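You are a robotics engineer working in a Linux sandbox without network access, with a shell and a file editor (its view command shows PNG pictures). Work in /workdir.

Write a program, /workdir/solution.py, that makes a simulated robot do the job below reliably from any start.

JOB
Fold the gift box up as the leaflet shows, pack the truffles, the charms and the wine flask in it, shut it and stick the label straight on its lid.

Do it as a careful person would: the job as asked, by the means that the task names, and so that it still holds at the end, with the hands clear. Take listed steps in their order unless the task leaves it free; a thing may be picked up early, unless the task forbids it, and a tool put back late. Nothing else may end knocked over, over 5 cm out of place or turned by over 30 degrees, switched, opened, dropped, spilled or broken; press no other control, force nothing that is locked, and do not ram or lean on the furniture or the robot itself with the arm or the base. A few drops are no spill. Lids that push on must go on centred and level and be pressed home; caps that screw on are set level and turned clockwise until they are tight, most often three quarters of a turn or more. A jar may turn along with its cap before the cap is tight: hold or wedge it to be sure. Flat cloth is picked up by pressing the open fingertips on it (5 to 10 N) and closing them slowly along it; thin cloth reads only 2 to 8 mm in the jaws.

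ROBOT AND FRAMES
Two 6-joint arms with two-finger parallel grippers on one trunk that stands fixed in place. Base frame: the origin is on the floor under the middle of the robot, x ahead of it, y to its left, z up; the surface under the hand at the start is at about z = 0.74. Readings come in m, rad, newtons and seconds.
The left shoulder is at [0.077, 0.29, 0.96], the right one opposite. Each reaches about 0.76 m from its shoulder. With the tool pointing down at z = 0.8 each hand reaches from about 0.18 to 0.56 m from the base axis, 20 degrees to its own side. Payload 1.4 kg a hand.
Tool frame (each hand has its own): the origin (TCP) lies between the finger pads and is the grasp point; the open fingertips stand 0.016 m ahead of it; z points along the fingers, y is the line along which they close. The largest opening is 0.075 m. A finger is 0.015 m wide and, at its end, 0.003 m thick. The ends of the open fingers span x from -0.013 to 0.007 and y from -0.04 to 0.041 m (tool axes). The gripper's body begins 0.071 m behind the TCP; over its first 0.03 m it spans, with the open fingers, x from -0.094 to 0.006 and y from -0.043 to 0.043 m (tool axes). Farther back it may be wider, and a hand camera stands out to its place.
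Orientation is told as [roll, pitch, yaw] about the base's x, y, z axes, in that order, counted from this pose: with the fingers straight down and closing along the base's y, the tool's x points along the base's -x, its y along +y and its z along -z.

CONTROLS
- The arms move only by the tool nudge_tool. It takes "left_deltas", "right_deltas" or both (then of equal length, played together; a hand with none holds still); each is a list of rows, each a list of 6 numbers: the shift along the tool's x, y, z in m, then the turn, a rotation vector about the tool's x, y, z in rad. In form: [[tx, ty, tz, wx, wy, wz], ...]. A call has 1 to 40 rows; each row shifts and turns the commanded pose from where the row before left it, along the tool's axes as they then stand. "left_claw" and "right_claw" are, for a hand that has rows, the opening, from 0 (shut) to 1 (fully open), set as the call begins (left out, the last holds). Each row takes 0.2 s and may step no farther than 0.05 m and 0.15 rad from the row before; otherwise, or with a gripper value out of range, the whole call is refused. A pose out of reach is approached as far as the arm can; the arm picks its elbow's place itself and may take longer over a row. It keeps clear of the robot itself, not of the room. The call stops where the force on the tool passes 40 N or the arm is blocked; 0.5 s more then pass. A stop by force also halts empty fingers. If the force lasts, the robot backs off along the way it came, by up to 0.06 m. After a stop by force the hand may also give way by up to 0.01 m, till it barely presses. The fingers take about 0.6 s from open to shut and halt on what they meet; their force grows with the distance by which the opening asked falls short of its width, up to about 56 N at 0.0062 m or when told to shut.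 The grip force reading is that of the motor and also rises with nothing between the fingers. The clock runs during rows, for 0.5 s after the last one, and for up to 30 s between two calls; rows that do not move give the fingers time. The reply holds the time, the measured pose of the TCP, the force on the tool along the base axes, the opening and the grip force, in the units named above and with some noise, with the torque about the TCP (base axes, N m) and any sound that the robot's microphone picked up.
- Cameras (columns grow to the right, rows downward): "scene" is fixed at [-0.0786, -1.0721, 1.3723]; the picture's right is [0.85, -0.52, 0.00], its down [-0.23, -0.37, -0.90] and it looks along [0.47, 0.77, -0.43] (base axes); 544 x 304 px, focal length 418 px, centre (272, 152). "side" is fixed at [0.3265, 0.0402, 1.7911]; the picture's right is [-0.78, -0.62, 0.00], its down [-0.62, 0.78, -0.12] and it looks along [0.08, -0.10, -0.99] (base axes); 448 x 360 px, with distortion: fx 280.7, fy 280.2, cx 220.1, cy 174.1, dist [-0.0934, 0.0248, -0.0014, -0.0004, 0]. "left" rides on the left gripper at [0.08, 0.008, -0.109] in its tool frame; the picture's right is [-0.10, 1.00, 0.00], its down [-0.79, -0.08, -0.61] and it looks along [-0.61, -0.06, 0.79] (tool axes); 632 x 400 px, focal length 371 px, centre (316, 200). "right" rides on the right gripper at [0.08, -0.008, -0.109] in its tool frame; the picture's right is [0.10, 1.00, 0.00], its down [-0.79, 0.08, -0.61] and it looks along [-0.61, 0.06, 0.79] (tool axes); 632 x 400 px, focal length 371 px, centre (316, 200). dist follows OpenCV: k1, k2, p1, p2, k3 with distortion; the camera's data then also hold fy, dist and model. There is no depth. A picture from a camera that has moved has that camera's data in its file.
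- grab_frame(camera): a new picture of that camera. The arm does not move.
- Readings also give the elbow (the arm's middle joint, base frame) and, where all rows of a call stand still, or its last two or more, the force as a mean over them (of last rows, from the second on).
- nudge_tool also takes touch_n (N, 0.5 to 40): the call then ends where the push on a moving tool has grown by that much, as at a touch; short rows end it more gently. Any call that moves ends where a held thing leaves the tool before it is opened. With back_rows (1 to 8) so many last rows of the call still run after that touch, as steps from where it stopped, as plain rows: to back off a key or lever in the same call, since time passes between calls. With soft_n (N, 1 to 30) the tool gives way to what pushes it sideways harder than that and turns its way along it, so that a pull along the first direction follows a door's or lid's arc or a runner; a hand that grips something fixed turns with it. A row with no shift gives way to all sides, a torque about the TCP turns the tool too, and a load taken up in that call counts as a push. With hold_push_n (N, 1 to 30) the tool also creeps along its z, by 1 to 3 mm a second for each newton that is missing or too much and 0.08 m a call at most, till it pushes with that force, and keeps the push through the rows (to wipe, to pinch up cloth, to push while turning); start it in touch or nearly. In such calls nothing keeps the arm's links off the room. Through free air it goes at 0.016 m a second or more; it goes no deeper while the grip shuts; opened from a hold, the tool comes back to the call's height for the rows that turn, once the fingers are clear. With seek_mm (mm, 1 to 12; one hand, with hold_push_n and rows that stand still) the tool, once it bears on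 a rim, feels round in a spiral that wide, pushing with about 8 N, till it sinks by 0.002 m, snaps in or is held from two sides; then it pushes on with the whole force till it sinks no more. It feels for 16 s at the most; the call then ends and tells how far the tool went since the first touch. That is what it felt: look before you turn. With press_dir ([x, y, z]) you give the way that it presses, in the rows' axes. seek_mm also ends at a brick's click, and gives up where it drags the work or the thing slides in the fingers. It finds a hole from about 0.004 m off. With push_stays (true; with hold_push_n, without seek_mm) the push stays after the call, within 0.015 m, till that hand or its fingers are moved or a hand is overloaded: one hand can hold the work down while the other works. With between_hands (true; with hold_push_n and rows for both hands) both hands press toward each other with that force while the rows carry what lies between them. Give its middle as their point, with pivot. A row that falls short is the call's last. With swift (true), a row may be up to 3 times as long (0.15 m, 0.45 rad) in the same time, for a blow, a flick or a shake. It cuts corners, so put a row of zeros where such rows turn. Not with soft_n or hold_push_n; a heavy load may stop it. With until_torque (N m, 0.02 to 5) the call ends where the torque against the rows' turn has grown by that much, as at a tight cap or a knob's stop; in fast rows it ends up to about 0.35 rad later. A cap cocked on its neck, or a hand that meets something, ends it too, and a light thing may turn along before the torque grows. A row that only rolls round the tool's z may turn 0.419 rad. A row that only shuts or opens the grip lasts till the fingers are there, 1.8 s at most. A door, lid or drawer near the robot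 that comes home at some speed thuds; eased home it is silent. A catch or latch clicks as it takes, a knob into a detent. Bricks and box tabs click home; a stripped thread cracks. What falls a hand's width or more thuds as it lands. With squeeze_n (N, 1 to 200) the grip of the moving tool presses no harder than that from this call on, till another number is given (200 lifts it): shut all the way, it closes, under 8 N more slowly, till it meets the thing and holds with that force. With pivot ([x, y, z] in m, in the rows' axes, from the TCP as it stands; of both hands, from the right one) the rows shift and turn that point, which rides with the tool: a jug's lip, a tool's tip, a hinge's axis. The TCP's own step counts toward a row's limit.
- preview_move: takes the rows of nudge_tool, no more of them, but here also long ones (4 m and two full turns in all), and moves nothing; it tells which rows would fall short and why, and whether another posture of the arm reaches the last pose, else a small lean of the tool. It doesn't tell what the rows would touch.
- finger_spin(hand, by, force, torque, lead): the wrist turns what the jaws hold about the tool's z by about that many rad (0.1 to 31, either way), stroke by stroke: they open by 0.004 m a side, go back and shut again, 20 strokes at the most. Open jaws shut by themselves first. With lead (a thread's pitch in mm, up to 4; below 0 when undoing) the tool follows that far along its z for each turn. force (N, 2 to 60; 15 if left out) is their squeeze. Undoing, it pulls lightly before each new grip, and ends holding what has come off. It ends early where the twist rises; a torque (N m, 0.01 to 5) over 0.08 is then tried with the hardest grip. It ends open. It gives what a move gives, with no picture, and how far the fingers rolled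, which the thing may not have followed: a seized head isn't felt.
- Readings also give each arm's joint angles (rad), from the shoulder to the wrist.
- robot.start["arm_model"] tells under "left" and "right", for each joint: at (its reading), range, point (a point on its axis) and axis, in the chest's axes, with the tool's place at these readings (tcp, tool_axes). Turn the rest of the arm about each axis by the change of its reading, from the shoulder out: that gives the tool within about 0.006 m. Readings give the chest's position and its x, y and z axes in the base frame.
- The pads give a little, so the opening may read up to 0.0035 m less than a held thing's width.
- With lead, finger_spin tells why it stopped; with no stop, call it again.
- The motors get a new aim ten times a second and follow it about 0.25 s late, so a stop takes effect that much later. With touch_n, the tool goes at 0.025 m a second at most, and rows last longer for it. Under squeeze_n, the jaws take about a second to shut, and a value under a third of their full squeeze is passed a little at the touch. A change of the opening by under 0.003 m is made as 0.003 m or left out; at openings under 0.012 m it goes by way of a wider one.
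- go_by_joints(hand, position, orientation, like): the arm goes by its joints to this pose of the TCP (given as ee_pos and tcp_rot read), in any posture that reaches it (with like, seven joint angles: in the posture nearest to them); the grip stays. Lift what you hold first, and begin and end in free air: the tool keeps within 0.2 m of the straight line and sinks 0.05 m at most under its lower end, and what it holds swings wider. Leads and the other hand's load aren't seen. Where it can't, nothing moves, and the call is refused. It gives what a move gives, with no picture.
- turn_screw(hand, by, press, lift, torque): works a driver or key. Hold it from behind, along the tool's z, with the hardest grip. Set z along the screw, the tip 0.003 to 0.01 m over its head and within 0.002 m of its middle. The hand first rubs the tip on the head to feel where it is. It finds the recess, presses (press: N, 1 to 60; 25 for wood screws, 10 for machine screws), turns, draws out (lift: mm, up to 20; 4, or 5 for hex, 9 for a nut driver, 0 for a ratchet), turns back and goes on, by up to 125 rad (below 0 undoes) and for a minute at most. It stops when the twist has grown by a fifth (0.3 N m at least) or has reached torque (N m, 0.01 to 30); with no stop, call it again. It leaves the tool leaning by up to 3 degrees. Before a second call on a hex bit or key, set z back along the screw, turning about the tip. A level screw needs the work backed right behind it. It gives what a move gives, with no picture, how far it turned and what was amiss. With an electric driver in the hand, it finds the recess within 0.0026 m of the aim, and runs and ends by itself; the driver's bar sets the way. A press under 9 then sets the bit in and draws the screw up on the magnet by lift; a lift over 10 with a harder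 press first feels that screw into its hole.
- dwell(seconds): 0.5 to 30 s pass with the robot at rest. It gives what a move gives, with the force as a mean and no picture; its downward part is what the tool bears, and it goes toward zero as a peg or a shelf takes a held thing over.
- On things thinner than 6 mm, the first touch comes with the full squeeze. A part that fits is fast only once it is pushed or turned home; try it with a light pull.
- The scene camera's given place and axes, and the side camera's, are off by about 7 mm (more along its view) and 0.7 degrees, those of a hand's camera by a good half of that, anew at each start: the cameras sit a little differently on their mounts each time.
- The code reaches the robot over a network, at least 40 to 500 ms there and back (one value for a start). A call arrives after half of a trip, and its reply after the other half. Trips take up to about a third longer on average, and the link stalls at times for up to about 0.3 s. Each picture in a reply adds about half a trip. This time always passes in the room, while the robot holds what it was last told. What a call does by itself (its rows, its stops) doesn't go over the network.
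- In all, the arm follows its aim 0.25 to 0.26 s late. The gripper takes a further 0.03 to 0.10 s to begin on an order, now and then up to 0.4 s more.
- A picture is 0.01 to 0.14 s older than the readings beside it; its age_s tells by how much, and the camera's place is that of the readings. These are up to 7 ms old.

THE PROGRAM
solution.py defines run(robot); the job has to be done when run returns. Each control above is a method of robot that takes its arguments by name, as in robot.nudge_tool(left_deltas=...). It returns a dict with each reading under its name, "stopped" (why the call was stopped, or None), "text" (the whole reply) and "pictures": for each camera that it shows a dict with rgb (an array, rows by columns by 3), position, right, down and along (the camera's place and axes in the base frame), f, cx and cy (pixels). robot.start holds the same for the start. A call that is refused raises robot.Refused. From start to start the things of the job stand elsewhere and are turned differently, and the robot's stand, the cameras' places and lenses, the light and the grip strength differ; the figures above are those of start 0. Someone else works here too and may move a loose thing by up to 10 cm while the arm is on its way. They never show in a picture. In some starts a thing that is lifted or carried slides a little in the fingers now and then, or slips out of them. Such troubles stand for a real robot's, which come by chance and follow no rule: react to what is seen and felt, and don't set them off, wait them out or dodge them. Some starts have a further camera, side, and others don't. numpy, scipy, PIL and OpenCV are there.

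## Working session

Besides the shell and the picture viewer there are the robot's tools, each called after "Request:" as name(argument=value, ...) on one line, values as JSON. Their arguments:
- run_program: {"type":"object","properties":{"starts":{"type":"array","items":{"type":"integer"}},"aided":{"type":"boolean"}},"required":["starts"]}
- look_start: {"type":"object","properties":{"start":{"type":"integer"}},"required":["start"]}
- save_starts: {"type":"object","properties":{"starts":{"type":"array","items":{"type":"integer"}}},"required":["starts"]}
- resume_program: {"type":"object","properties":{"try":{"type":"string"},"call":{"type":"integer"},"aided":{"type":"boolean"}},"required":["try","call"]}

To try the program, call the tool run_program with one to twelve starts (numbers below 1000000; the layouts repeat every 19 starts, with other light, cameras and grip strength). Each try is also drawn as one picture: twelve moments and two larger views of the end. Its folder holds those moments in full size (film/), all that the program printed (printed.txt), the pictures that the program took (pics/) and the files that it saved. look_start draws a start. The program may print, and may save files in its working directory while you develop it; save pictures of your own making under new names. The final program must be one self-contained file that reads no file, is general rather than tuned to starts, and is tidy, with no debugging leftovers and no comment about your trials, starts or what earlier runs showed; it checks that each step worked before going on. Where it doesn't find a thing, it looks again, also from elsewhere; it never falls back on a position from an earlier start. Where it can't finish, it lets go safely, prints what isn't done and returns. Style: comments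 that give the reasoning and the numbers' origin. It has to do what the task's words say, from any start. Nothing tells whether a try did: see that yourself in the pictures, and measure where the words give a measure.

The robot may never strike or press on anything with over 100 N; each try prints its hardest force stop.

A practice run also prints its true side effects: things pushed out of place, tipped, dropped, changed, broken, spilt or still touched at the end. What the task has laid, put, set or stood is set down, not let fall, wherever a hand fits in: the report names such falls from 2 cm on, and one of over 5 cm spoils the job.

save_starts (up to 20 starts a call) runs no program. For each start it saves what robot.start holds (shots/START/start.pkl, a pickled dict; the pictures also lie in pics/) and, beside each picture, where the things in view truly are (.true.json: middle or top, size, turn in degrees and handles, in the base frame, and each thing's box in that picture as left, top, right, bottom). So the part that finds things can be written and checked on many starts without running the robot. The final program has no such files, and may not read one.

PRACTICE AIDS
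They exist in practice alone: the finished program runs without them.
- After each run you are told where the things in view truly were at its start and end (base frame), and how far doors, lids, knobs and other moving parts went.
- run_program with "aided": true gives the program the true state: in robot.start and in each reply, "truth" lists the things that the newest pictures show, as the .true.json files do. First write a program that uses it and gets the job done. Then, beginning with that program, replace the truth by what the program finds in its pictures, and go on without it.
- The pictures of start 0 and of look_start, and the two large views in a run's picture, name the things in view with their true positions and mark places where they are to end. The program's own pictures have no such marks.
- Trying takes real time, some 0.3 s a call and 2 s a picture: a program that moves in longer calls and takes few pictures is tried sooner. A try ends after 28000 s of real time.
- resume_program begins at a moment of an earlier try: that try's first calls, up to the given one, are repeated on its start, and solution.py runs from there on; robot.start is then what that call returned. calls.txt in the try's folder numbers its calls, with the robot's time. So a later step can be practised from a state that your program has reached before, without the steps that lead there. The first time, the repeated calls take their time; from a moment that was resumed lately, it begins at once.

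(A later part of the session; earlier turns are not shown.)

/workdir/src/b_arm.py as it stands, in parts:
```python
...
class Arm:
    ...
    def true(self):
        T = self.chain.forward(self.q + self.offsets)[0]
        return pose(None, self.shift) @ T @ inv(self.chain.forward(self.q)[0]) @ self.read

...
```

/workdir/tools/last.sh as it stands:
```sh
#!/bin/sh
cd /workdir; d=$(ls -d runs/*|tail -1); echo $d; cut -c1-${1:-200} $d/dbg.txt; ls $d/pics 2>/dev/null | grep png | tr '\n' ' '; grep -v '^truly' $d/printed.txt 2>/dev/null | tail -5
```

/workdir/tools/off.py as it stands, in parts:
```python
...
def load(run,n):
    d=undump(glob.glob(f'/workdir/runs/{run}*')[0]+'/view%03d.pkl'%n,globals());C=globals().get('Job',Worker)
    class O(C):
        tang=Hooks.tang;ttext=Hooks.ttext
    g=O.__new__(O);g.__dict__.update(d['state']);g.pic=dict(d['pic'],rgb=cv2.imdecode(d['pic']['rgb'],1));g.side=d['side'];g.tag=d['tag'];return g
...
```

```bash
cd /workdir && cat src/f_pack.py; cat tools/fake.py tools/off.py; cat tools/l.sh
```

```text
# ---------------------------------------------------------------- packing, shutting, labelling

LID_TOP = 71.5
LABEL_PLACE = pose(None, (0, -18, LID_TOP))     # on the leaflet it lies right of the lid's middle
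LABEL_ON_FEEDER = pose(None, (-43, 0, 75))      # it overhangs toward the robot


def on_tuck(lid, tuck):
    """The motions of the tuck flap and of the lid, from their flat places."""
    poses = panel_poses({"back": 89, "lid": lid, "tuck": tuck})
    return poses["tuck"], poses["lid"]


class Job(Folder):
    """Packs, shuts and labels the folded box."""

    def __init__(self, robot):
        super().__init__(robot)
        self.goods = make_goods()
        self.label = Thing.block((80, 70), white, (0, 0.2))
        self.stack = 3.0                # height of the floor, or of the goods on it

    # ------------------------------------------------------------ the goods

    def find_item(self, item):
        """Finds one of the goods, on the tray or off it, and ends with the open hand over it."""
        down = attitude(-90)
        for x, y in ((0, 0), (0, -130), (-100, 0), (100, 0), (0, 100)):
            centre = self.tray.frame[:3, 3] + (x, y, 0)
            self.aim(LEFT, down, centre, 340)
            view = self.view(LEFT)
            view.hide(self.box.hulls(), 3)
            item.frame = planar(*centre[:2], 0)
            if item.search([view], 180, 180, 12, 15) < 0.3:
                continue
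            for height in (110, 42):
                item.search([view], 16, 12, 4)
                item.fit([view], (8, 6), reaches=(10, 6, 4, 3))
                spot = apply(inv(self.tray.frame), item.frame[:3, 3])
                item.frame[2, 3] = TABLE_Z - 5 * (abs(spot[0]) > 135 or abs(spot[1]) > 75)
                frame = item.frame @ pose(turn_z(180 * (abs(yaw_of(item.frame)) > 90)))
                self.go(LEFT, self.leaning(LEFT, [Way(down, (0, (height - 42) / 2, height), rest=SETTLE)], frame),
                        frame=frame)
                view = self.view(LEFT)
            if item.search([view], 20, 12, 4) > 0.2 and item.fit([view], (8, 6), reaches=(14, 10, 6, 4, 3)) > 0.5:
                self.adopt(LEFT, view)
                return item.frame @ pose(turn_z(180 * (abs(yaw_of(item.frame)) > 90)))
        raise Trouble("it isn't found")

    def pack_item(self, name, Y):
        """Lays one of the goods on those that are in the box, lengthwise, with its middle at Y."""
        item, down = self.goods[name], attitude(-90)
        # The way between box and tray leads round the lid's wing.
        route = [Way(down, p, step=30) for p in ((-25, 150, 105), (10, 200, 105))]
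        self.look(LEFT, {"lid": 3})
        frame = self.find_item(item)
        grip = self.leaning(LEFT, [Way(down, (0, 0, 8), step=12)], frame)[0]
        self.go(LEFT, [grip.but(rest=1)], frame=frame)
        self.go(LEFT, [grip.but(rest=5)], 0, frame, squeeze_n=30)
        try:
            self.check_grip()
            self.go(LEFT, [grip.but((0, 0, 12), step=6), grip.but((0, 0, 92), step=25)], frame=frame)
            self.check_grip()
            self.go(LEFT, route[::-1] + [Way(down, (-15, 60, 105), step=30), Way(down, (-5, Y, 100), rest=3)])
            self.check_grip()
        except Trouble:
            self.go(LEFT, [self.arm[LEFT].way.but(rest=2)], OPENING, BASE, squeeze_n=200)
            raise
        laid = Way(down, (0, Y, self.stack + 3), step=4)
        self.go(LEFT, [laid.but((0, 0, 9), step=20), laid.but(force=(0, 0, -4), rest=1)])
        self.go(LEFT, [laid.but((0, 0, 1), rest=2)], 58, squeeze_n=200)
        self.go(LEFT, [Way(down, (0, Y, 70), step=20), Way(down, (-8, Y, 100), step=20), route[0]])
        self.stack += item.heights[1] - 5

    def check_grip(self):
        if not 38 < self.arm[LEFT].width < 56:      # the goods are 46 to 50 mm wide
            raise Trouble("it isn't in the jaws")

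    def pack(self):
        # Turned to the left, the upright lid is out of the way of the left wrist.
        self.carry(LEFT, self.find_place((358, 0, 27), [
            (-60, 160), (0, 200), (56, 200), (-60, -120), (56, -160)]), 5)
        self.let_go(LEFT)
        self.go(LEFT, [Way(wall_grip(LEFT).R, (-62, 90, 105)), Way(attitude(-90), (-62, 130, 105))])
        # The first lies to the left, as the fingers widen to the right; the others leave room
        # for a finger beside the left wall.
        for name, Y in zip(self.goods, (10, 0, -4)):
            self.attempt("packing the " + name, self.pack_item, name, Y, tries=4)

    # ------------------------------------------------------------ the lid

    def fold_wing(self, s):
        wing = "wing", s

        def at(angle, yaw, lean_x, lean_y, push=0.0, gap=4):
            # The push first swings the lid forward a little.
            p, normal = on_panel(wing, {"back": 89, "lid": 2.7 * push * cosd(angle), wing: angle},
                                 188, 130 * s, gap)
            return Way(attitude(yaw * s, lean_x, lean_y * s), p, force=push * normal, step=9)

        behind = at(0, 10, 0, 45, gap=16)
        self.go(s, [behind.but((-20, 75 * s, 60), step=40), behind.but((0, 45 * s, 35), step=20), behind], 0)
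        self.go(s, [at(0, 10, 0, 45, 1), at(30, 25, -7, 43, 3), at(60, 42, -15, 40, 3), at(90, 55, -24, 36, 3),
                    at(120, 60, -32, 34, 3), at(148, 60, -38, 34, 3)])
        self.wait(3)
        clear = at(85, 55, -24, 36, gap=14)
        self.go(s, [at(120, 60, -32, 34), clear, clear.but((-20, 50 * s, 40), step=20)])
        self.check(s, wing, 86, 70, {"lid": 4})

    def fold_tuck(self):
        """Takes the tuck flap from the side and twists it, with the lid drawn back against that."""

        def pinch(lid, tuck, push=0.0):
            T, lid_pose = on_tuck(lid, tuck)
            z, x = np.array([-sind(68), -cosd(68), 0]), np.array([-cosd(68), sind(68), 0])
            return Way(T[:3, :3] @ np.c_[x, np.cross(z, x), z], apply(T, (265, 40, 1.5)),
                       force=-push * lid_pose[:3, 2], step=14)

        lid, tuck = self.box.angles.get("lid", 0), self.box.angles.get("tuck", 0)
        grip = pinch(lid - 2, tuck + 12)
        self.go(LEFT, [grip.but((-50, 90, -20), 50, step=40), grip.but(back=50), grip], 50)
        self.go(LEFT, [grip.but(rest=3)], 0)
        self.go(LEFT, [pinch(-42 * t, 12 + 82 * t, 4.5) for t in (0.33, 0.67, 1)])
        self.wait(1)
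        self.go(LEFT, [pinch(-12, 48)])
        self.go(LEFT, [pinch(-12, 48).but(rest=2), pinch(-16, 48).but(back=52),
                       pinch(-16, 48).but((-50, 100, -30), 52, step=40)], 40)
        self.box.angles["lid"] = -12
        self.check(LEFT, "tuck", 48, 30, {"lid": 6})

    def close_lid(self):
        """One finger keeps the tuck flap in past the front wall, while the other brings the lid down."""

        def near(lid, tuck, width, push=0.0, gap=0.0, tilt=0):
            T = on_tuck(lid, tuck)[0]
            return Way(expm([0, np.radians(tilt), 0]) @ attitude(-90, 0, 22), apply(T, (281.5, 25, -0.5 - gap)),
                       (5.5, -width / 2, 16), push * T[:3, 2], 10)

        def far(lid, tilt, push=0.0, gap=0.0):
            T = on_tuck(lid, 0)[1]
            return Way(expm([0, np.radians(tilt), 0]) @ attitude(-90, 0, 22), apply(T, (191, 25, -0.5 - gap)),
                       (5.5, 31, 16), (0, 0, -push), 7)

        lid, tuck = self.box.angles["lid"], self.box.angles["tuck"]
        above = near(lid, tuck, 55, gap=30)
        self.go(LEFT, [above.but((-30, 140, 20), step=40), above.but((0, 0, 18), step=40), above,
                       near(lid, tuck, 55, gap=8)], 55)
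        self.go(LEFT, [near(max(lid, l), max(tuck, t), 55, push) for l, t, push in
                       ((-9, 55, 1), (-3, 70, 2), (2, 85, 3), (3, 100, 3.5), (3, 112, 3.5))])
        self.go(LEFT, [near(max(lid, l), 116, 47, tilt=min(0, 31 - l)).but(force=(-0.5, 0, -4.5), rest=2 * (l == 5))
                       for l in (5, 15, 30, 45, 55, 62, 68)], 47)
        self.go(LEFT, [far(70, -15, 4), far(72, 0, 5).but(rest=1), far(78, 3, 5), far(84, 3, 6), far(89, 3, 7),
                       far(91, 3, 10)], 62)
        self.wait(2)
        self.go(LEFT, [far(90, 3, gap=6), far(90, 3, gap=15), far(90, 3, gap=70).but(step=20)])
        self.box.angles.update({"tuck": 90, ("wing", LEFT): 90, ("wing", RIGHT): 90})
        self.check(LEFT, "lid", 90, 85)

    def shut(self):
        self.look(LEFT, {"lid": 3})
        self.go(LEFT, [Way(attitude(-90), (-62, 130, 105)), Way(wall_grip(LEFT).R, (-62, 90, 105))])
        self.take_wall(LEFT, 8)
        self.carry(LEFT, self.find_place((345, 0, 8), [
            (-60, 120), (60, 120), (-57, -215), (60, -215)]), 14)
        self.look(RIGHT, {"lid": 3})
        self.attempt("folding a wing", self.fold_wing, RIGHT)
        self.take_front(RIGHT, front_grip(RIGHT, 42, 46, 48), 14)
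        self.let_go(LEFT)
        self.go(LEFT, [Way(wall_grip(LEFT).R, (-62, 110, 110))])
        self.look(LEFT, {"lid": 3})
        self.attempt("folding a wing", self.fold_wing, LEFT)
        self.attempt("folding the tuck flap", self.fold_tuck)
        self.let_go(RIGHT)
        self.park(RIGHT)
        self.look(LEFT, {"lid": 4, "tuck": 6})
        self.attempt("shutting the lid", self.close_lid)

    # ------------------------------------------------------------ the label

    def find_label(self):
        for k in range(4):
            self.aim(RIGHT, attitude(0), apply(self.feeder.frame, (-20, 0, 75)), 230 + 40 * k)
            view = self.view(RIGHT, screened=False)
            self.feeder.search([view, self.view(None, screened=False)], 110, 24)
            self.feeder.fit([view], (15, 8))
            self.label.frame = self.feeder.frame @ LABEL_ON_FEEDER
            self.label.search([view], 12, 6, 3)
            if self.label.fit([view], (6, 4), reaches=(10, 6, 4, 3, 3)) > 0.6:
                return self.adopt(RIGHT, view)
        raise Trouble("the label isn't found")

    def label_attitude(self):
        """The flattest attitude in which the right hand can both take the label and lay it."""
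        for pitch, heading in itertools.product((52, 58, 64, 70), (0, 12, -12, 24, -24)):
            z, x = turn_z(heading)[:, 0], -turn_z(heading)[:, 1]
            R = expm([0, np.radians(pitch), 0]) @ np.c_[x, np.cross(z, x), z]
            ways = [Way(R, p) for p in ((-55, 0, 45), (-46, 0, 0), (-22, 0, 0), (20, 0, 90))]
            if all(self.arm[RIGHT].reaches(ways, frame, 2) for frame in
                   (self.label.frame, self.box.frame @ LABEL_PLACE)):
                return R
        raise Trouble("the label is out of reach")

    def peel_label(self, R):
        """Lifts the overhanging end with the lower finger, shuts on it, and peels the label off."""

        def lower(X, z, width):
            return Way(R, (X, 0, z), (0, -np.sign(R[2, 1]) * width / 2, 16), step=4)

        self.go(RIGHT, [Way(R, (-55, 0, 45), rest=SETTLE)], 36, self.label.frame)
        view = self.view(RIGHT, screened=False)
        if self.label.fit([view], (3, 2), reaches=(14, 10, 6, 4, 3, 3)) < 0.6:
            raise Trouble("the label has been moved")
        self.adopt(RIGHT, view)
        frame = self.label.frame
        self.go(RIGHT, [Way(R, (-46, 0, 6), step=15), lower(-52, -10, 36).but(step=8), lower(-38, -10, 36),
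                        lower(-34, -3, 36), lower(-30, 1, 36), lower(-24, 5, 18).but(rest=1)], frame=frame)
        # Shut on at once, the label would stand on edge between the pads.
        self.go(RIGHT, [lower(-24, 5, 18).but(rest=3), lower(-23, 5, 0).but(rest=1)], 18, frame)
        self.go(RIGHT, [lower(-23, 5, 0).but(rest=4)], 0, frame)
        self.go(RIGHT, [Way(R, (z / 2 - 25, 0, z), step=4) for z in (18, 32, 48, 65, 90)], frame=frame)
        self.view(RIGHT, screened=False)

    def lay_label(self, R):
        """Sets the far edge down first, and rolls the label on along the path of peeling."""
        frame = self.box.frame @ LABEL_PLACE
        lower = (0, -np.sign(R[2, 1]) * 7, 16)
        self.go(RIGHT, [Way(R, (4, -100, 85), step=30), Way(R, (0, 0, 62), step=20, rest=SETTLE)], frame=frame)
        self.view(RIGHT)
        self.go(RIGHT, [Way(R, (0.53 * z - 26, 0, z), step=4, rest=1) for z in (50, 44, 34, 20, 6)], frame=frame)
        self.go(RIGHT, [Way(R, (-26, 0, 4), lower, step=3, rest=2), Way(R, (-56, 0, 6), lower, step=5),
                        Way(R, (-66, 0, 40), lower, step=12)], 14, frame)

    def press_label(self):
        """Dabs the label down all over; rubbing would drag the light box along."""
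        R = attitude(45, -15)
        self.go(RIGHT, [Way(R, (30, 0, 25), lowest(R))], 0, self.label.frame)
        for X, Y in itertools.product((28, 0, -32), (0, -24, 24)):
            above = Way(R, (X, Y, 8), lowest(R), step=14)
            self.go(RIGHT, [above, above.but((0, 0, -8), force=(0, 0, -7), step=4, rest=2), above.but(step=5)],
                    frame=self.label.frame)
        self.go(RIGHT, [Way(R, (-30, -30, 80), lowest(R))], frame=self.label.frame)

    def stick_label(self):
        self.park(LEFT)
        self.look(RIGHT)
        self.find_label()
        R = self.label_attitude()
        self.peel_label(R)
        self.lay_label(R)
        self.label.frame = self.box.frame @ LABEL_PLACE
        self.press_label()
        self.aim(RIGHT, attitude(45), self.label.frame[:3, 3], 220)
        self.view(RIGHT)

    def prepare(self):
        self.calibrate()
        self.survey()
        # The leaflet stands at the back of the table, beyond the blank.
        self.far_limit = max(620, 20 + apply(self.box.frame, [(*p, 0) for p in FAR_END])[:, 0].max())
"""kinematic stand-in for the robot: python3 tools/fake.py layout... ; runs solution.py's run()"""
import sys,os,pickle,json,glob,gc
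sys.path.insert(0,'/workdir/tools');import chk
os.makedirs('/tmp/fake',exist_ok=True);os.chdir('/tmp/fake');exec(open('/workdir/solution.py').read())
class Fake:
    class Refused(Exception): pass
    def __init__(s,k):
        s.start=d=pickle.load(open(f'/workdir/shots/{k}/start.pkl','rb'));s._n=1;s.t=0;s.k=k
        s.T={t['name']:t for f in glob.glob(f'/workdir/shots/{k}/pics/*.true.json') for t in json.load(open(f))['things']};d['truth']=list(s.T.values())
        s.arm={h:Arm(h,d) for h in NAME};s.cmd={h:a.read for h,a in s.arm.items()};s.q={h:a.q for h,a in s.arm.items()};s.w={h:75. for h in NAME}
        s.X={h:inv(a.read)@camera_pose(d['pictures'][a.name]) for h,a in s.arm.items()};s.box=Thing(PANELS,red_card,CARD);s.box.frame=tframe(s.T['gift box']);s.row=lambda:None;s.off={h:np.random.RandomState(k+50+h*20).randn(6)*.028 for h in NAME}
    def reply(s):
        s._n+=1;r=dict(stopped=None,text='',time_s=s.t,truth=s.start['truth'])
        for h,n in NAME.items():
            T=s.arm[h].chain.forward(s.q[h])[0];r.update({n+'_tcp_rot':Rotation.from_matrix(T[:3,:3]@FINGERS_DOWN.T).as_euler('xyz'),n+'_ee_pos':T[:3,3]/1e3,n+'_joint angles':np.insert(s.q[h],2,0),n+'_width':s.w[h]/1e3,n+'_force':[0,0,8]})
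        return r
    def nudge_tool(s,**k):
        H=[h for h in NAME if NAME[h]+'_deltas' in k];n=len(k[NAME[H[0]]+'_deltas']);assert 0<n<=40;json.dumps(k)
        for h in NAME:
            if NAME[h]+'_claw' in k: assert h in H;s.w[h]=75*k[NAME[h]+'_claw']
        s.miss={h:0 for h in NAME}
        for i in range(n):
            for h in H:
                r=np.array(k[NAME[h]+'_deltas'][i]);assert np.linalg.norm(r[:3])<=.05 and np.linalg.norm(r[3:])<=.15,r
                s.cmd[h]=s.cmd[h]@pose(expm(r[3:]),r[:3]*1e3);s.q[h],s.miss[h]=s.arm[h].chain.inverse(s.cmd[h],s.q[h])
            s.row()
        s.t+=.2*n+.7;return s.reply()
    def dwell(s,seconds): s.t+=seconds;return s.reply()
    def preview_move(s,**k): return dict(text='ok')
    def grab_frame(s,camera):
        s._n+=1;p=dict(s.start['pictures'][camera]);T=camera_pose(p);hs=[]
        if camera!='scene':
            h=1 if camera=='left' else -1;E=s.arm[h].chain.forward(s.q[h]+s.off[h])[0];T=E@s.X[h];hs=[apply(E,u) for u in hand_hulls(s.w[h])[:-2]]
            p.update(right=T[:3,0],down=T[:3,1],along=T[:3,2],position=T[:3,3]/1e3)
        v=View(p,T,(0,0,0),None);v.hide(hs,0);im=np.empty(v.rgb.shape,'u1');im[:]=(190,150,120);im[s.box.cover(v)>0]=(225,90,85);im[v.hidden>0]=40;p['rgb']=im
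        return dict(pictures={camera:p},text='',stopped=None)
if __name__=='__main__':
    Hooks.keep=False
    for k in sys.argv[1:]: r=Fake(int(k));run(r);print(k,'t=%.0f'%r.t)
    print(open('dbg.txt').read())
"""offline access to saved views: from off import *"""
import sys,os,glob,json,time
os.makedirs('/tmp/fake',exist_ok=True);os.chdir('/tmp/fake')
exec(''.join(open(f).read() for f in sorted(glob.glob('/workdir/src/[a-x]_*.py'))));os.chdir('/workdir')
def load(run,n):
    d=undump(glob.glob(f'/workdir/runs/{run}*')[0]+'/view%03d.pkl'%n,globals());C=globals().get('Job',Worker)
    class O(C):
        tang=Hooks.tang;ttext=Hooks.ttext
    g=O.__new__(O);g.__dict__.update(d['state']);g.pic=dict(d['pic'],rgb=cv2.imdecode(d['pic']['rgb'],1));g.side=d['side'];g.tag=d['tag'];return g
def overlay(v,things,text='',sc=.6,reach=3):
    im=np.clip(v.rgb,0,255).astype('u1')[...,::-1].copy();im[v.hidden>0]//=2;im=cv2.resize(im,None,fx=sc,fy=sc,interpolation=cv2.INTER_AREA if sc<1 else cv2.INTER_CUBIC)
    for t in things:
        _,P,n,e,ok=t.edges(v,reach)
        for u,o in zip(((v.project(P)+.5)*sc).astype(int),ok):
            if 0<=u[0]<im.shape[1] and 0<=u[1]<im.shape[0]: im[u[1]:u[1]+2,u[0]:u[0]+2]=(0,255,0) if o else(255,255,0)
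    cv2.putText(im,text,(3,14),0,.45,(0,0,0),3);cv2.putText(im,text,(3,14),0,.45,(0,255,255),1);return im
def sheet(ims,cols=4,out='/workdir/v/a.png'):
    h=max(i.shape[0] for i in ims);w=max(i.shape[1] for i in ims);ims=[np.pad(i,((0,h-i.shape[0]),(0,w-i.shape[1]),(0,0))) for i in ims];ims+=[ims[0]*0]*(-len(ims)%cols)
    cv2.imwrite(out,np.vstack([np.hstack(ims[i:i+cols]) for i in range(0,len(ims),cols)]))
#!/bin/sh
/workdir/tools/last.sh 260 | grep -v '^ \+[LR] ' | sed -E 's/ [lr](fe|be|o|t|i)=(8[6-9]|9[0-4])//g; s/ ?\b[BF]=(8[89]|9[01])//g; s/\[ +/[/g; s/  +/ /g' | cut -c1-${1:-170}
```

```bash
cd /workdir && cat tools/chk.py | head -70; cat tools/last.sh; python3 - <<'E'
import json,glob
for t in json.load(open('shots/7/pics/000_scene.true.json'))['things']: print(str(t)[:220])
E
ls shots/7/pics; ls runs | tail -5
```

```text
import sys,pickle;sys.path.insert(0,'/workdir/src')
from a_geom import *
from scipy.spatial import ConvexHull,cKDTree
np.set_printoptions(precision=1,floatmode='fixed',suppress=True,linewidth=170)
_m=pickle.load(open('/workdir/v/state7.pkl','rb'))['model'];CH={s:Chain(_m[NAME[s]],pose(None,(0,0,960))) for s in(1,-1)}
def hullpts(V,step=4):
    V=np.array(V,float);H=ConvexHull(V);o=[]
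    for t in V[H.simplices]:
        n=int(max(np.linalg.norm(t-np.roll(t,1,0),axis=1))/step)+1
        o+=[t[0]+(t[1]-t[0])*i/n+(t[2]-t[0])*j/n for i in range(n+1) for j in range(n+1-i)]
    o=np.array(o);return o[np.unique((o/step*1.5).round(),axis=0,return_index=True)[1]]
def boxp(x,y,z): return [(a,b,c) for a in x for b in y for c in z]
SEC=[(16,-6,3),(0,-19,6),(-10,-28,11),(-21,-37,17),(-41,-63,25),(-54,-92,25)]
FING=np.vstack([hullpts([(x,y,z) for z,xs,t in SEC[i:i+2] for x in(xs,5.5) for y in(0,t if x>0 or z>-5 else t*.6)],2.5) for i in range(5)])
BODY=np.vstack([hullpts(boxp((-92,6),(-50,50),(-55,-80)),5),hullpts(boxp((-94,6),(-43,43),(-71,-101)),5),
  hullpts([(-44+30*cosd(a),30*sind(a),z) for a in range(0,360,30) for z in(-80,-200)],6),hullpts(boxp((64,96),(-24,24),(-93,-127)),5),hullpts(boxp((0,70),(-15,15),(-105,-125)),6)])
def handpts(w): return np.vstack([FING+[0,w/2,0],(FING+[0,w/2,0])*[1,-1,1],BODY])
def armpts(s,T,B):
    q,e=CH[s].inverse(B@T,CH[s].at);P=apply(inv(B),CH[s].forward(q)[2]);return q,e,np.vstack([np.linspace(P[2],P[3],14),np.linspace(P[3],apply(T,(-44,0,-170)),5)])
def bulge(s,T,B,q):
    _,J,P=CH[s].forward(q);u=J[3:,4];c=apply(B@T,(-44,0,-186));u=u*np.sign(u@(P[4]-c)) if np.linalg.norm(P[4]-c)>25 else u;a=J[3:,3];b=np.cross(u,a)
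    return apply(inv(B),[c+u*l+31*(a*cosd(t)+b*sind(t)) for l in range(0,80,13) for t in range(0,360,20)])
_t=np.linspace(0,1,8)[:,None];_G=np.arange(56)//8;_X=[60,0,-18,10,33,63,7,56,-104,-42,-42,-52,92,-126,45,42,35,34,20,69,9]
def ctl(s,T):
    """spheres of the controller's self-collision model, T in base frame"""
    x=_X;q,e=CH[s].inverse(T,CH[s].at);_,J,P=CH[s].forward(q);A=J[3:].T;c=apply(T,(-44,0,-170));u=P[4]-apply(T,(-44,0,-166));u/=np.linalg.norm(u);f=P[3]-P[2];f/=np.linalg.norm(f);n=np.cross(f,A[3]);n*=np.sign(n[2])
    S=[(P[2]+n*x[0],P[3]+n*x[1]-f*x[2]),(P[3]-A[3]*x[3],P[3]+A[3]*x[3]),(P[3]+u*x[4],c+u*x[5]),(c-u*x[6],c+u*x[7]),(c,apply(T,(-44,0,x[8]))),(apply(T,(x[9],0,x[11])),apply(T,(x[10],0,x[11]))),(apply(T,(x[12],0,x[13])),)*2]
    return np.vstack([a+(b-a)*_t for a,b in S]),np.repeat(x[14:21],8),e,np.degrees(np.minimum(q-CH[s].range[:,0],CH[s].range[:,1]-q))
def ctld(a,b): return (np.linalg.norm(a[0][:,None]-b[0],axis=2)-a[1][:,None]-b[1]+np.where((_G[:,None]>=5)&(_G>=5),1e3,0)).min()
def shelf(W): return np.hypot(np.maximum(W[:,0]-120,0),np.maximum(W[:,2]-870,0)).min()-48
def pdist(name,T,P):
    L=apply(inv(T),P);O=np.array(PANELS[name][3],float);A=O[None];D=np.roll(O,-1,0)[None]-A;R=L[:,None,:2]-A
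    t=np.clip((R*D).sum(2)/(D*D).sum(2),0,1);d=np.linalg.norm(R-t[...,None]*D,axis=2).min(1)
    c=D[...,0]*R[...,1]-D[...,1]*R[...,0];ins=(c>=0).all(1)|(c<=0).all(1)
    return np.hypot(np.where(ins,0,d),L[:,2]-1)
_pp=panel_poses
def panel_poses(a): return {k:a.get('root',np.eye(4))@v for k,v in _pp(a).items()}
def flipT(th):
    R=expm([0,np.radians(th),0]);p=np.array([56.5,0,1]);return pose(R,p-R@p)
def nm(n): return n if isinstance(n,str) else n[0].replace(' ear','E')+'LR'[n[1]<0]
def tool(R,p,pt=TIP): return pose(R,p)@pose(None,-np.array(pt,float))
def check(ang,hands,B=None,lim=12,skip=18):
    """hands={s:(T,width)}; prints near things. points within `skip` of the tip plane are reported separately"""
    B=planar(340,0,0) if B is None else B;PP=panel_poses(ang);o=[];C={}
    for s,(T,w) in hands.items():
        H=handpts(w);P=apply(T,H);far=H[:,2]<16-skip;q,e,A=armpts(s,T,B);r=[];U=bulge(s,T,B,q);H=np.vstack([H,apply(inv(T),U)]);P=np.vstack([P,U]);far=H[:,2]<16-skip;C[s]=(P,A)
        mg=np.degrees(np.minimum(q-CH[s].range[:,0],CH[s].range[:,1]-q))
        if e>1 or mg.min()<6: r.append('REACH e%.0f j%d:%.0f'%(e,mg.argmin()+1,mg.min()))
        if P[far,2].min()<lim-4: r.append('table:%.0f'%P[far,2].min())
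        sh=shelf(apply(B,P))
        if sh<10: r.append('shelf:%.0f'%sh)
        for n in PANELS:
            d=pdist(n,PP[n],P);da=pdist(n,PP[n],A).min()-38;k=np.where(far,d,99).argmin()
            if d[k]<lim: r.append('%s:%.0f@%d,%d,%d'%(nm(n),d[k],*H[k]))
            elif d.min()<lim/2: r.append('(%s:%.0f)'%(nm(n),d.min()))
            if da<lim: r.append('%s:arm%.0f'%(nm(n),da))
        o.append('LR'[s<0]+' '+' '.join(r))
    if len(C)==2:
        d=cKDTree(C[1][0]).query(C[-1][0])[0].min();d=min(d,cKDTree(C[1][1]).query(C[-1][1])[0].min()-76,*[cKDTree(C[s][0]).query(C[-s][1])[0].min()-38 for s in C]);o.append('hands:%.0f ctl:%.0f'%(d,ctld(*[ctl(s,B@hands[s][0]) for s in C])))
    return ' | '.join(o)
def draw(scenes,out='/workdir/v/a.png',views=((0,0),(90,0),(0,90)),sc=.62,cols=None):
    rows=[]
    for ang,hands in scenes:
        ims=[];PP=panel_poses(ang)
        for az,el in views:
            V=np.array([[sind(az),-cosd(az),0],[-cosd(az)*sind(el),-sind(az)*sind(el),-cosd(el)]]);im=np.full((250,330,3),255,'u1');c=np.array([165,125+95*cosd(el)])
            f=lambda P:(np.asarray(P)@V.T*sc+c).astype('i4')
            for s,(T,w) in hands.items():
                for u in f(apply(T,handpts(w))[::2]):
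                    if 0<=u[0]<330 and 0<=u[1]<250: im[u[1],u[0]]=(200,80,0) if s>0 else(0,150,0)
#!/bin/sh
cd /workdir; d=$(ls -d runs/*|tail -1); echo $d; cut -c1-${1:-200} $d/dbg.txt; ls $d/pics 2>/dev/null | grep png | tr '\n' ' '; grep -v '^truly' $d/printed.txt 2>/dev/null | tail -5
{'name': 'gift box', 'centre': [0.383, 0.024, 0.741], 'size': [0.186, 0.113, 0.003], 'yaw': -70.0, 'tilt': 0, 'foot_top_z': [0.74, 0.743], 'box': [218, 183, 293, 215]}
{'name': 'truffles', 'centre': [0.388, 0.352, 0.753], 'size': [0.105, 0.05, 0.017], 'yaw': 74.0, 'tilt': 0, 'foot_top_z': [0.745, 0.762], 'box': [228, 152, 249, 165]}
{'name': 'gift box inside', 'top': [0.387, 0.026, 0.743], 'size': [0.142, 0.086], 'yaw': -70.0}
{'name': 'charms', 'centre': [0.47, 0.328, 0.753], 'size': [0.08, 0.05, 0.016], 'yaw': 74.0, 'tilt': 0, 'foot_top_z': [0.745, 0.761], 'box': [256, 153, 274, 165]}
{'name': 'wine flask', 'centre': [0.307, 0.376, 0.755], 'size': [0.046, 0.1, 0.02], 'yaw': 164.0, 'tilt': 0, 'foot_top_z': [0.745, 0.765], 'box': [205, 151, 223, 164]}
{'name': 'label', 'centre': [0.395, -0.358, 0.815], 'size': [0.07, 0.08, 0.0], 'yaw': -105.0, 'tilt': 0, 'foot_top_z': [0.814, 0.816], 'box': [270, 230, 324, 251]}
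{'name': 'gift box left inner wall', 'centre': [0.313, 0.218, 0.741], 'handles': [[0.303, 0.244, 0.741]], 'moves': 'turns', 'axis': [0.94, 0.34, 0.0], 'pivot': [0.325, 0.185, 0.741], 'now': 0.0, 'shut_open': [90.0, 0.0],
{'name': 'gift box left wall top', 'centre': [0.326, 0.182, 0.741], 'moves': 'turns', 'axis': [0.94, 0.34, 0.0], 'pivot': [0.327, 0.179, 0.741], 'now': 0.0, 'shut_open': [90.0, 0.0], 'box': [207, 176, 242, 183]}
{'name': 'gift box left outer wall', 'centre': [0.339, 0.146, 0.741], 'moves': 'turns', 'axis': [0.94, 0.34, 0.0], 'pivot': [0.351, 0.112, 0.741], 'now': -0.0, 'shut_open': [90.0, 0.0], 'box': [206, 176, 254, 192]}
{'name': 'gift box front wall', 'centre': [0.297, -0.007, 0.741], 'moves': 'turns', 'axis': [-0.34, 0.94, 0.0], 'pivot': [0.33, 0.005, 0.741], 'now': 0.0, 'shut_open': [90.0, 0.0], 'box': [192, 191, 251, 223]}
{'name': 'gift box right front ear', 'centre': [0.338, -0.115, 0.741], 'handles': [[0.348, -0.132, 0.741]], 'moves': 'turns', 'axis': [-0.94, -0.34, 0.0], 'pivot': [0.327, -0.092, 0.741], 'now': -0.0, 'shut_open': [90.0,
{'name': 'gift box left back ear', 'centre': [0.429, 0.164, 0.741], 'handles': [[0.419, 0.18, 0.741]], 'moves': 'turns', 'axis': [0.94, 0.34, 0.0], 'pivot': [0.44, 0.141, 0.741], 'now': 0.0, 'shut_open': [90.0, 0.0], 'bo
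{'name': 'gift box left front ear', 'centre': [0.259, 0.101, 0.741], 'handles': [[0.256, 0.121, 0.741]], 'moves': 'turns', 'axis': [0.94, 0.34, 0.0], 'pivot': [0.265, 0.077, 0.741], 'now': -0.0, 'shut_open': [90.0, 0.0],
{'name': 'gift tray', 'centre': [0.388, 0.352, 0.746], 'size': [0.15, 0.27, 0.012], 'yaw': 74.0, 'tilt': 0, 'foot_top_z': [0.74, 0.752], 'box': [193, 153, 282, 170]}
{'name': 'gift box right outer wall', 'centre': [0.428, -0.097, 0.741], 'moves': 'turns', 'axis': [-0.94, -0.34, 0.0], 'pivot': [0.415, -0.063, 0.741], 'now': -0.0, 'shut_open': [90.0, 0.0], 'box': [251, 205, 312, 228]}
{'name': 'gift box left lid wing', 'centre': [0.517, 0.189, 0.741], 'handles': [[0.518, 0.218, 0.741]], 'moves': 'turns', 'axis': [0.94, 0.34, 0.0], 'pivot': [0.525, 0.163, 0.741], 'now': 0.0, 'shut_open': [90.0, 0.0], '
000_left.json
000_left.png
000_left.true.json
000_right.json
000_right.png
000_right.true.json
000_scene.json
000_scene.png
000_scene.true.json
000_side.json
000_side.png
000_side.true.json
076_start26
076_start32
076_start45
076_start51
077_start32
```

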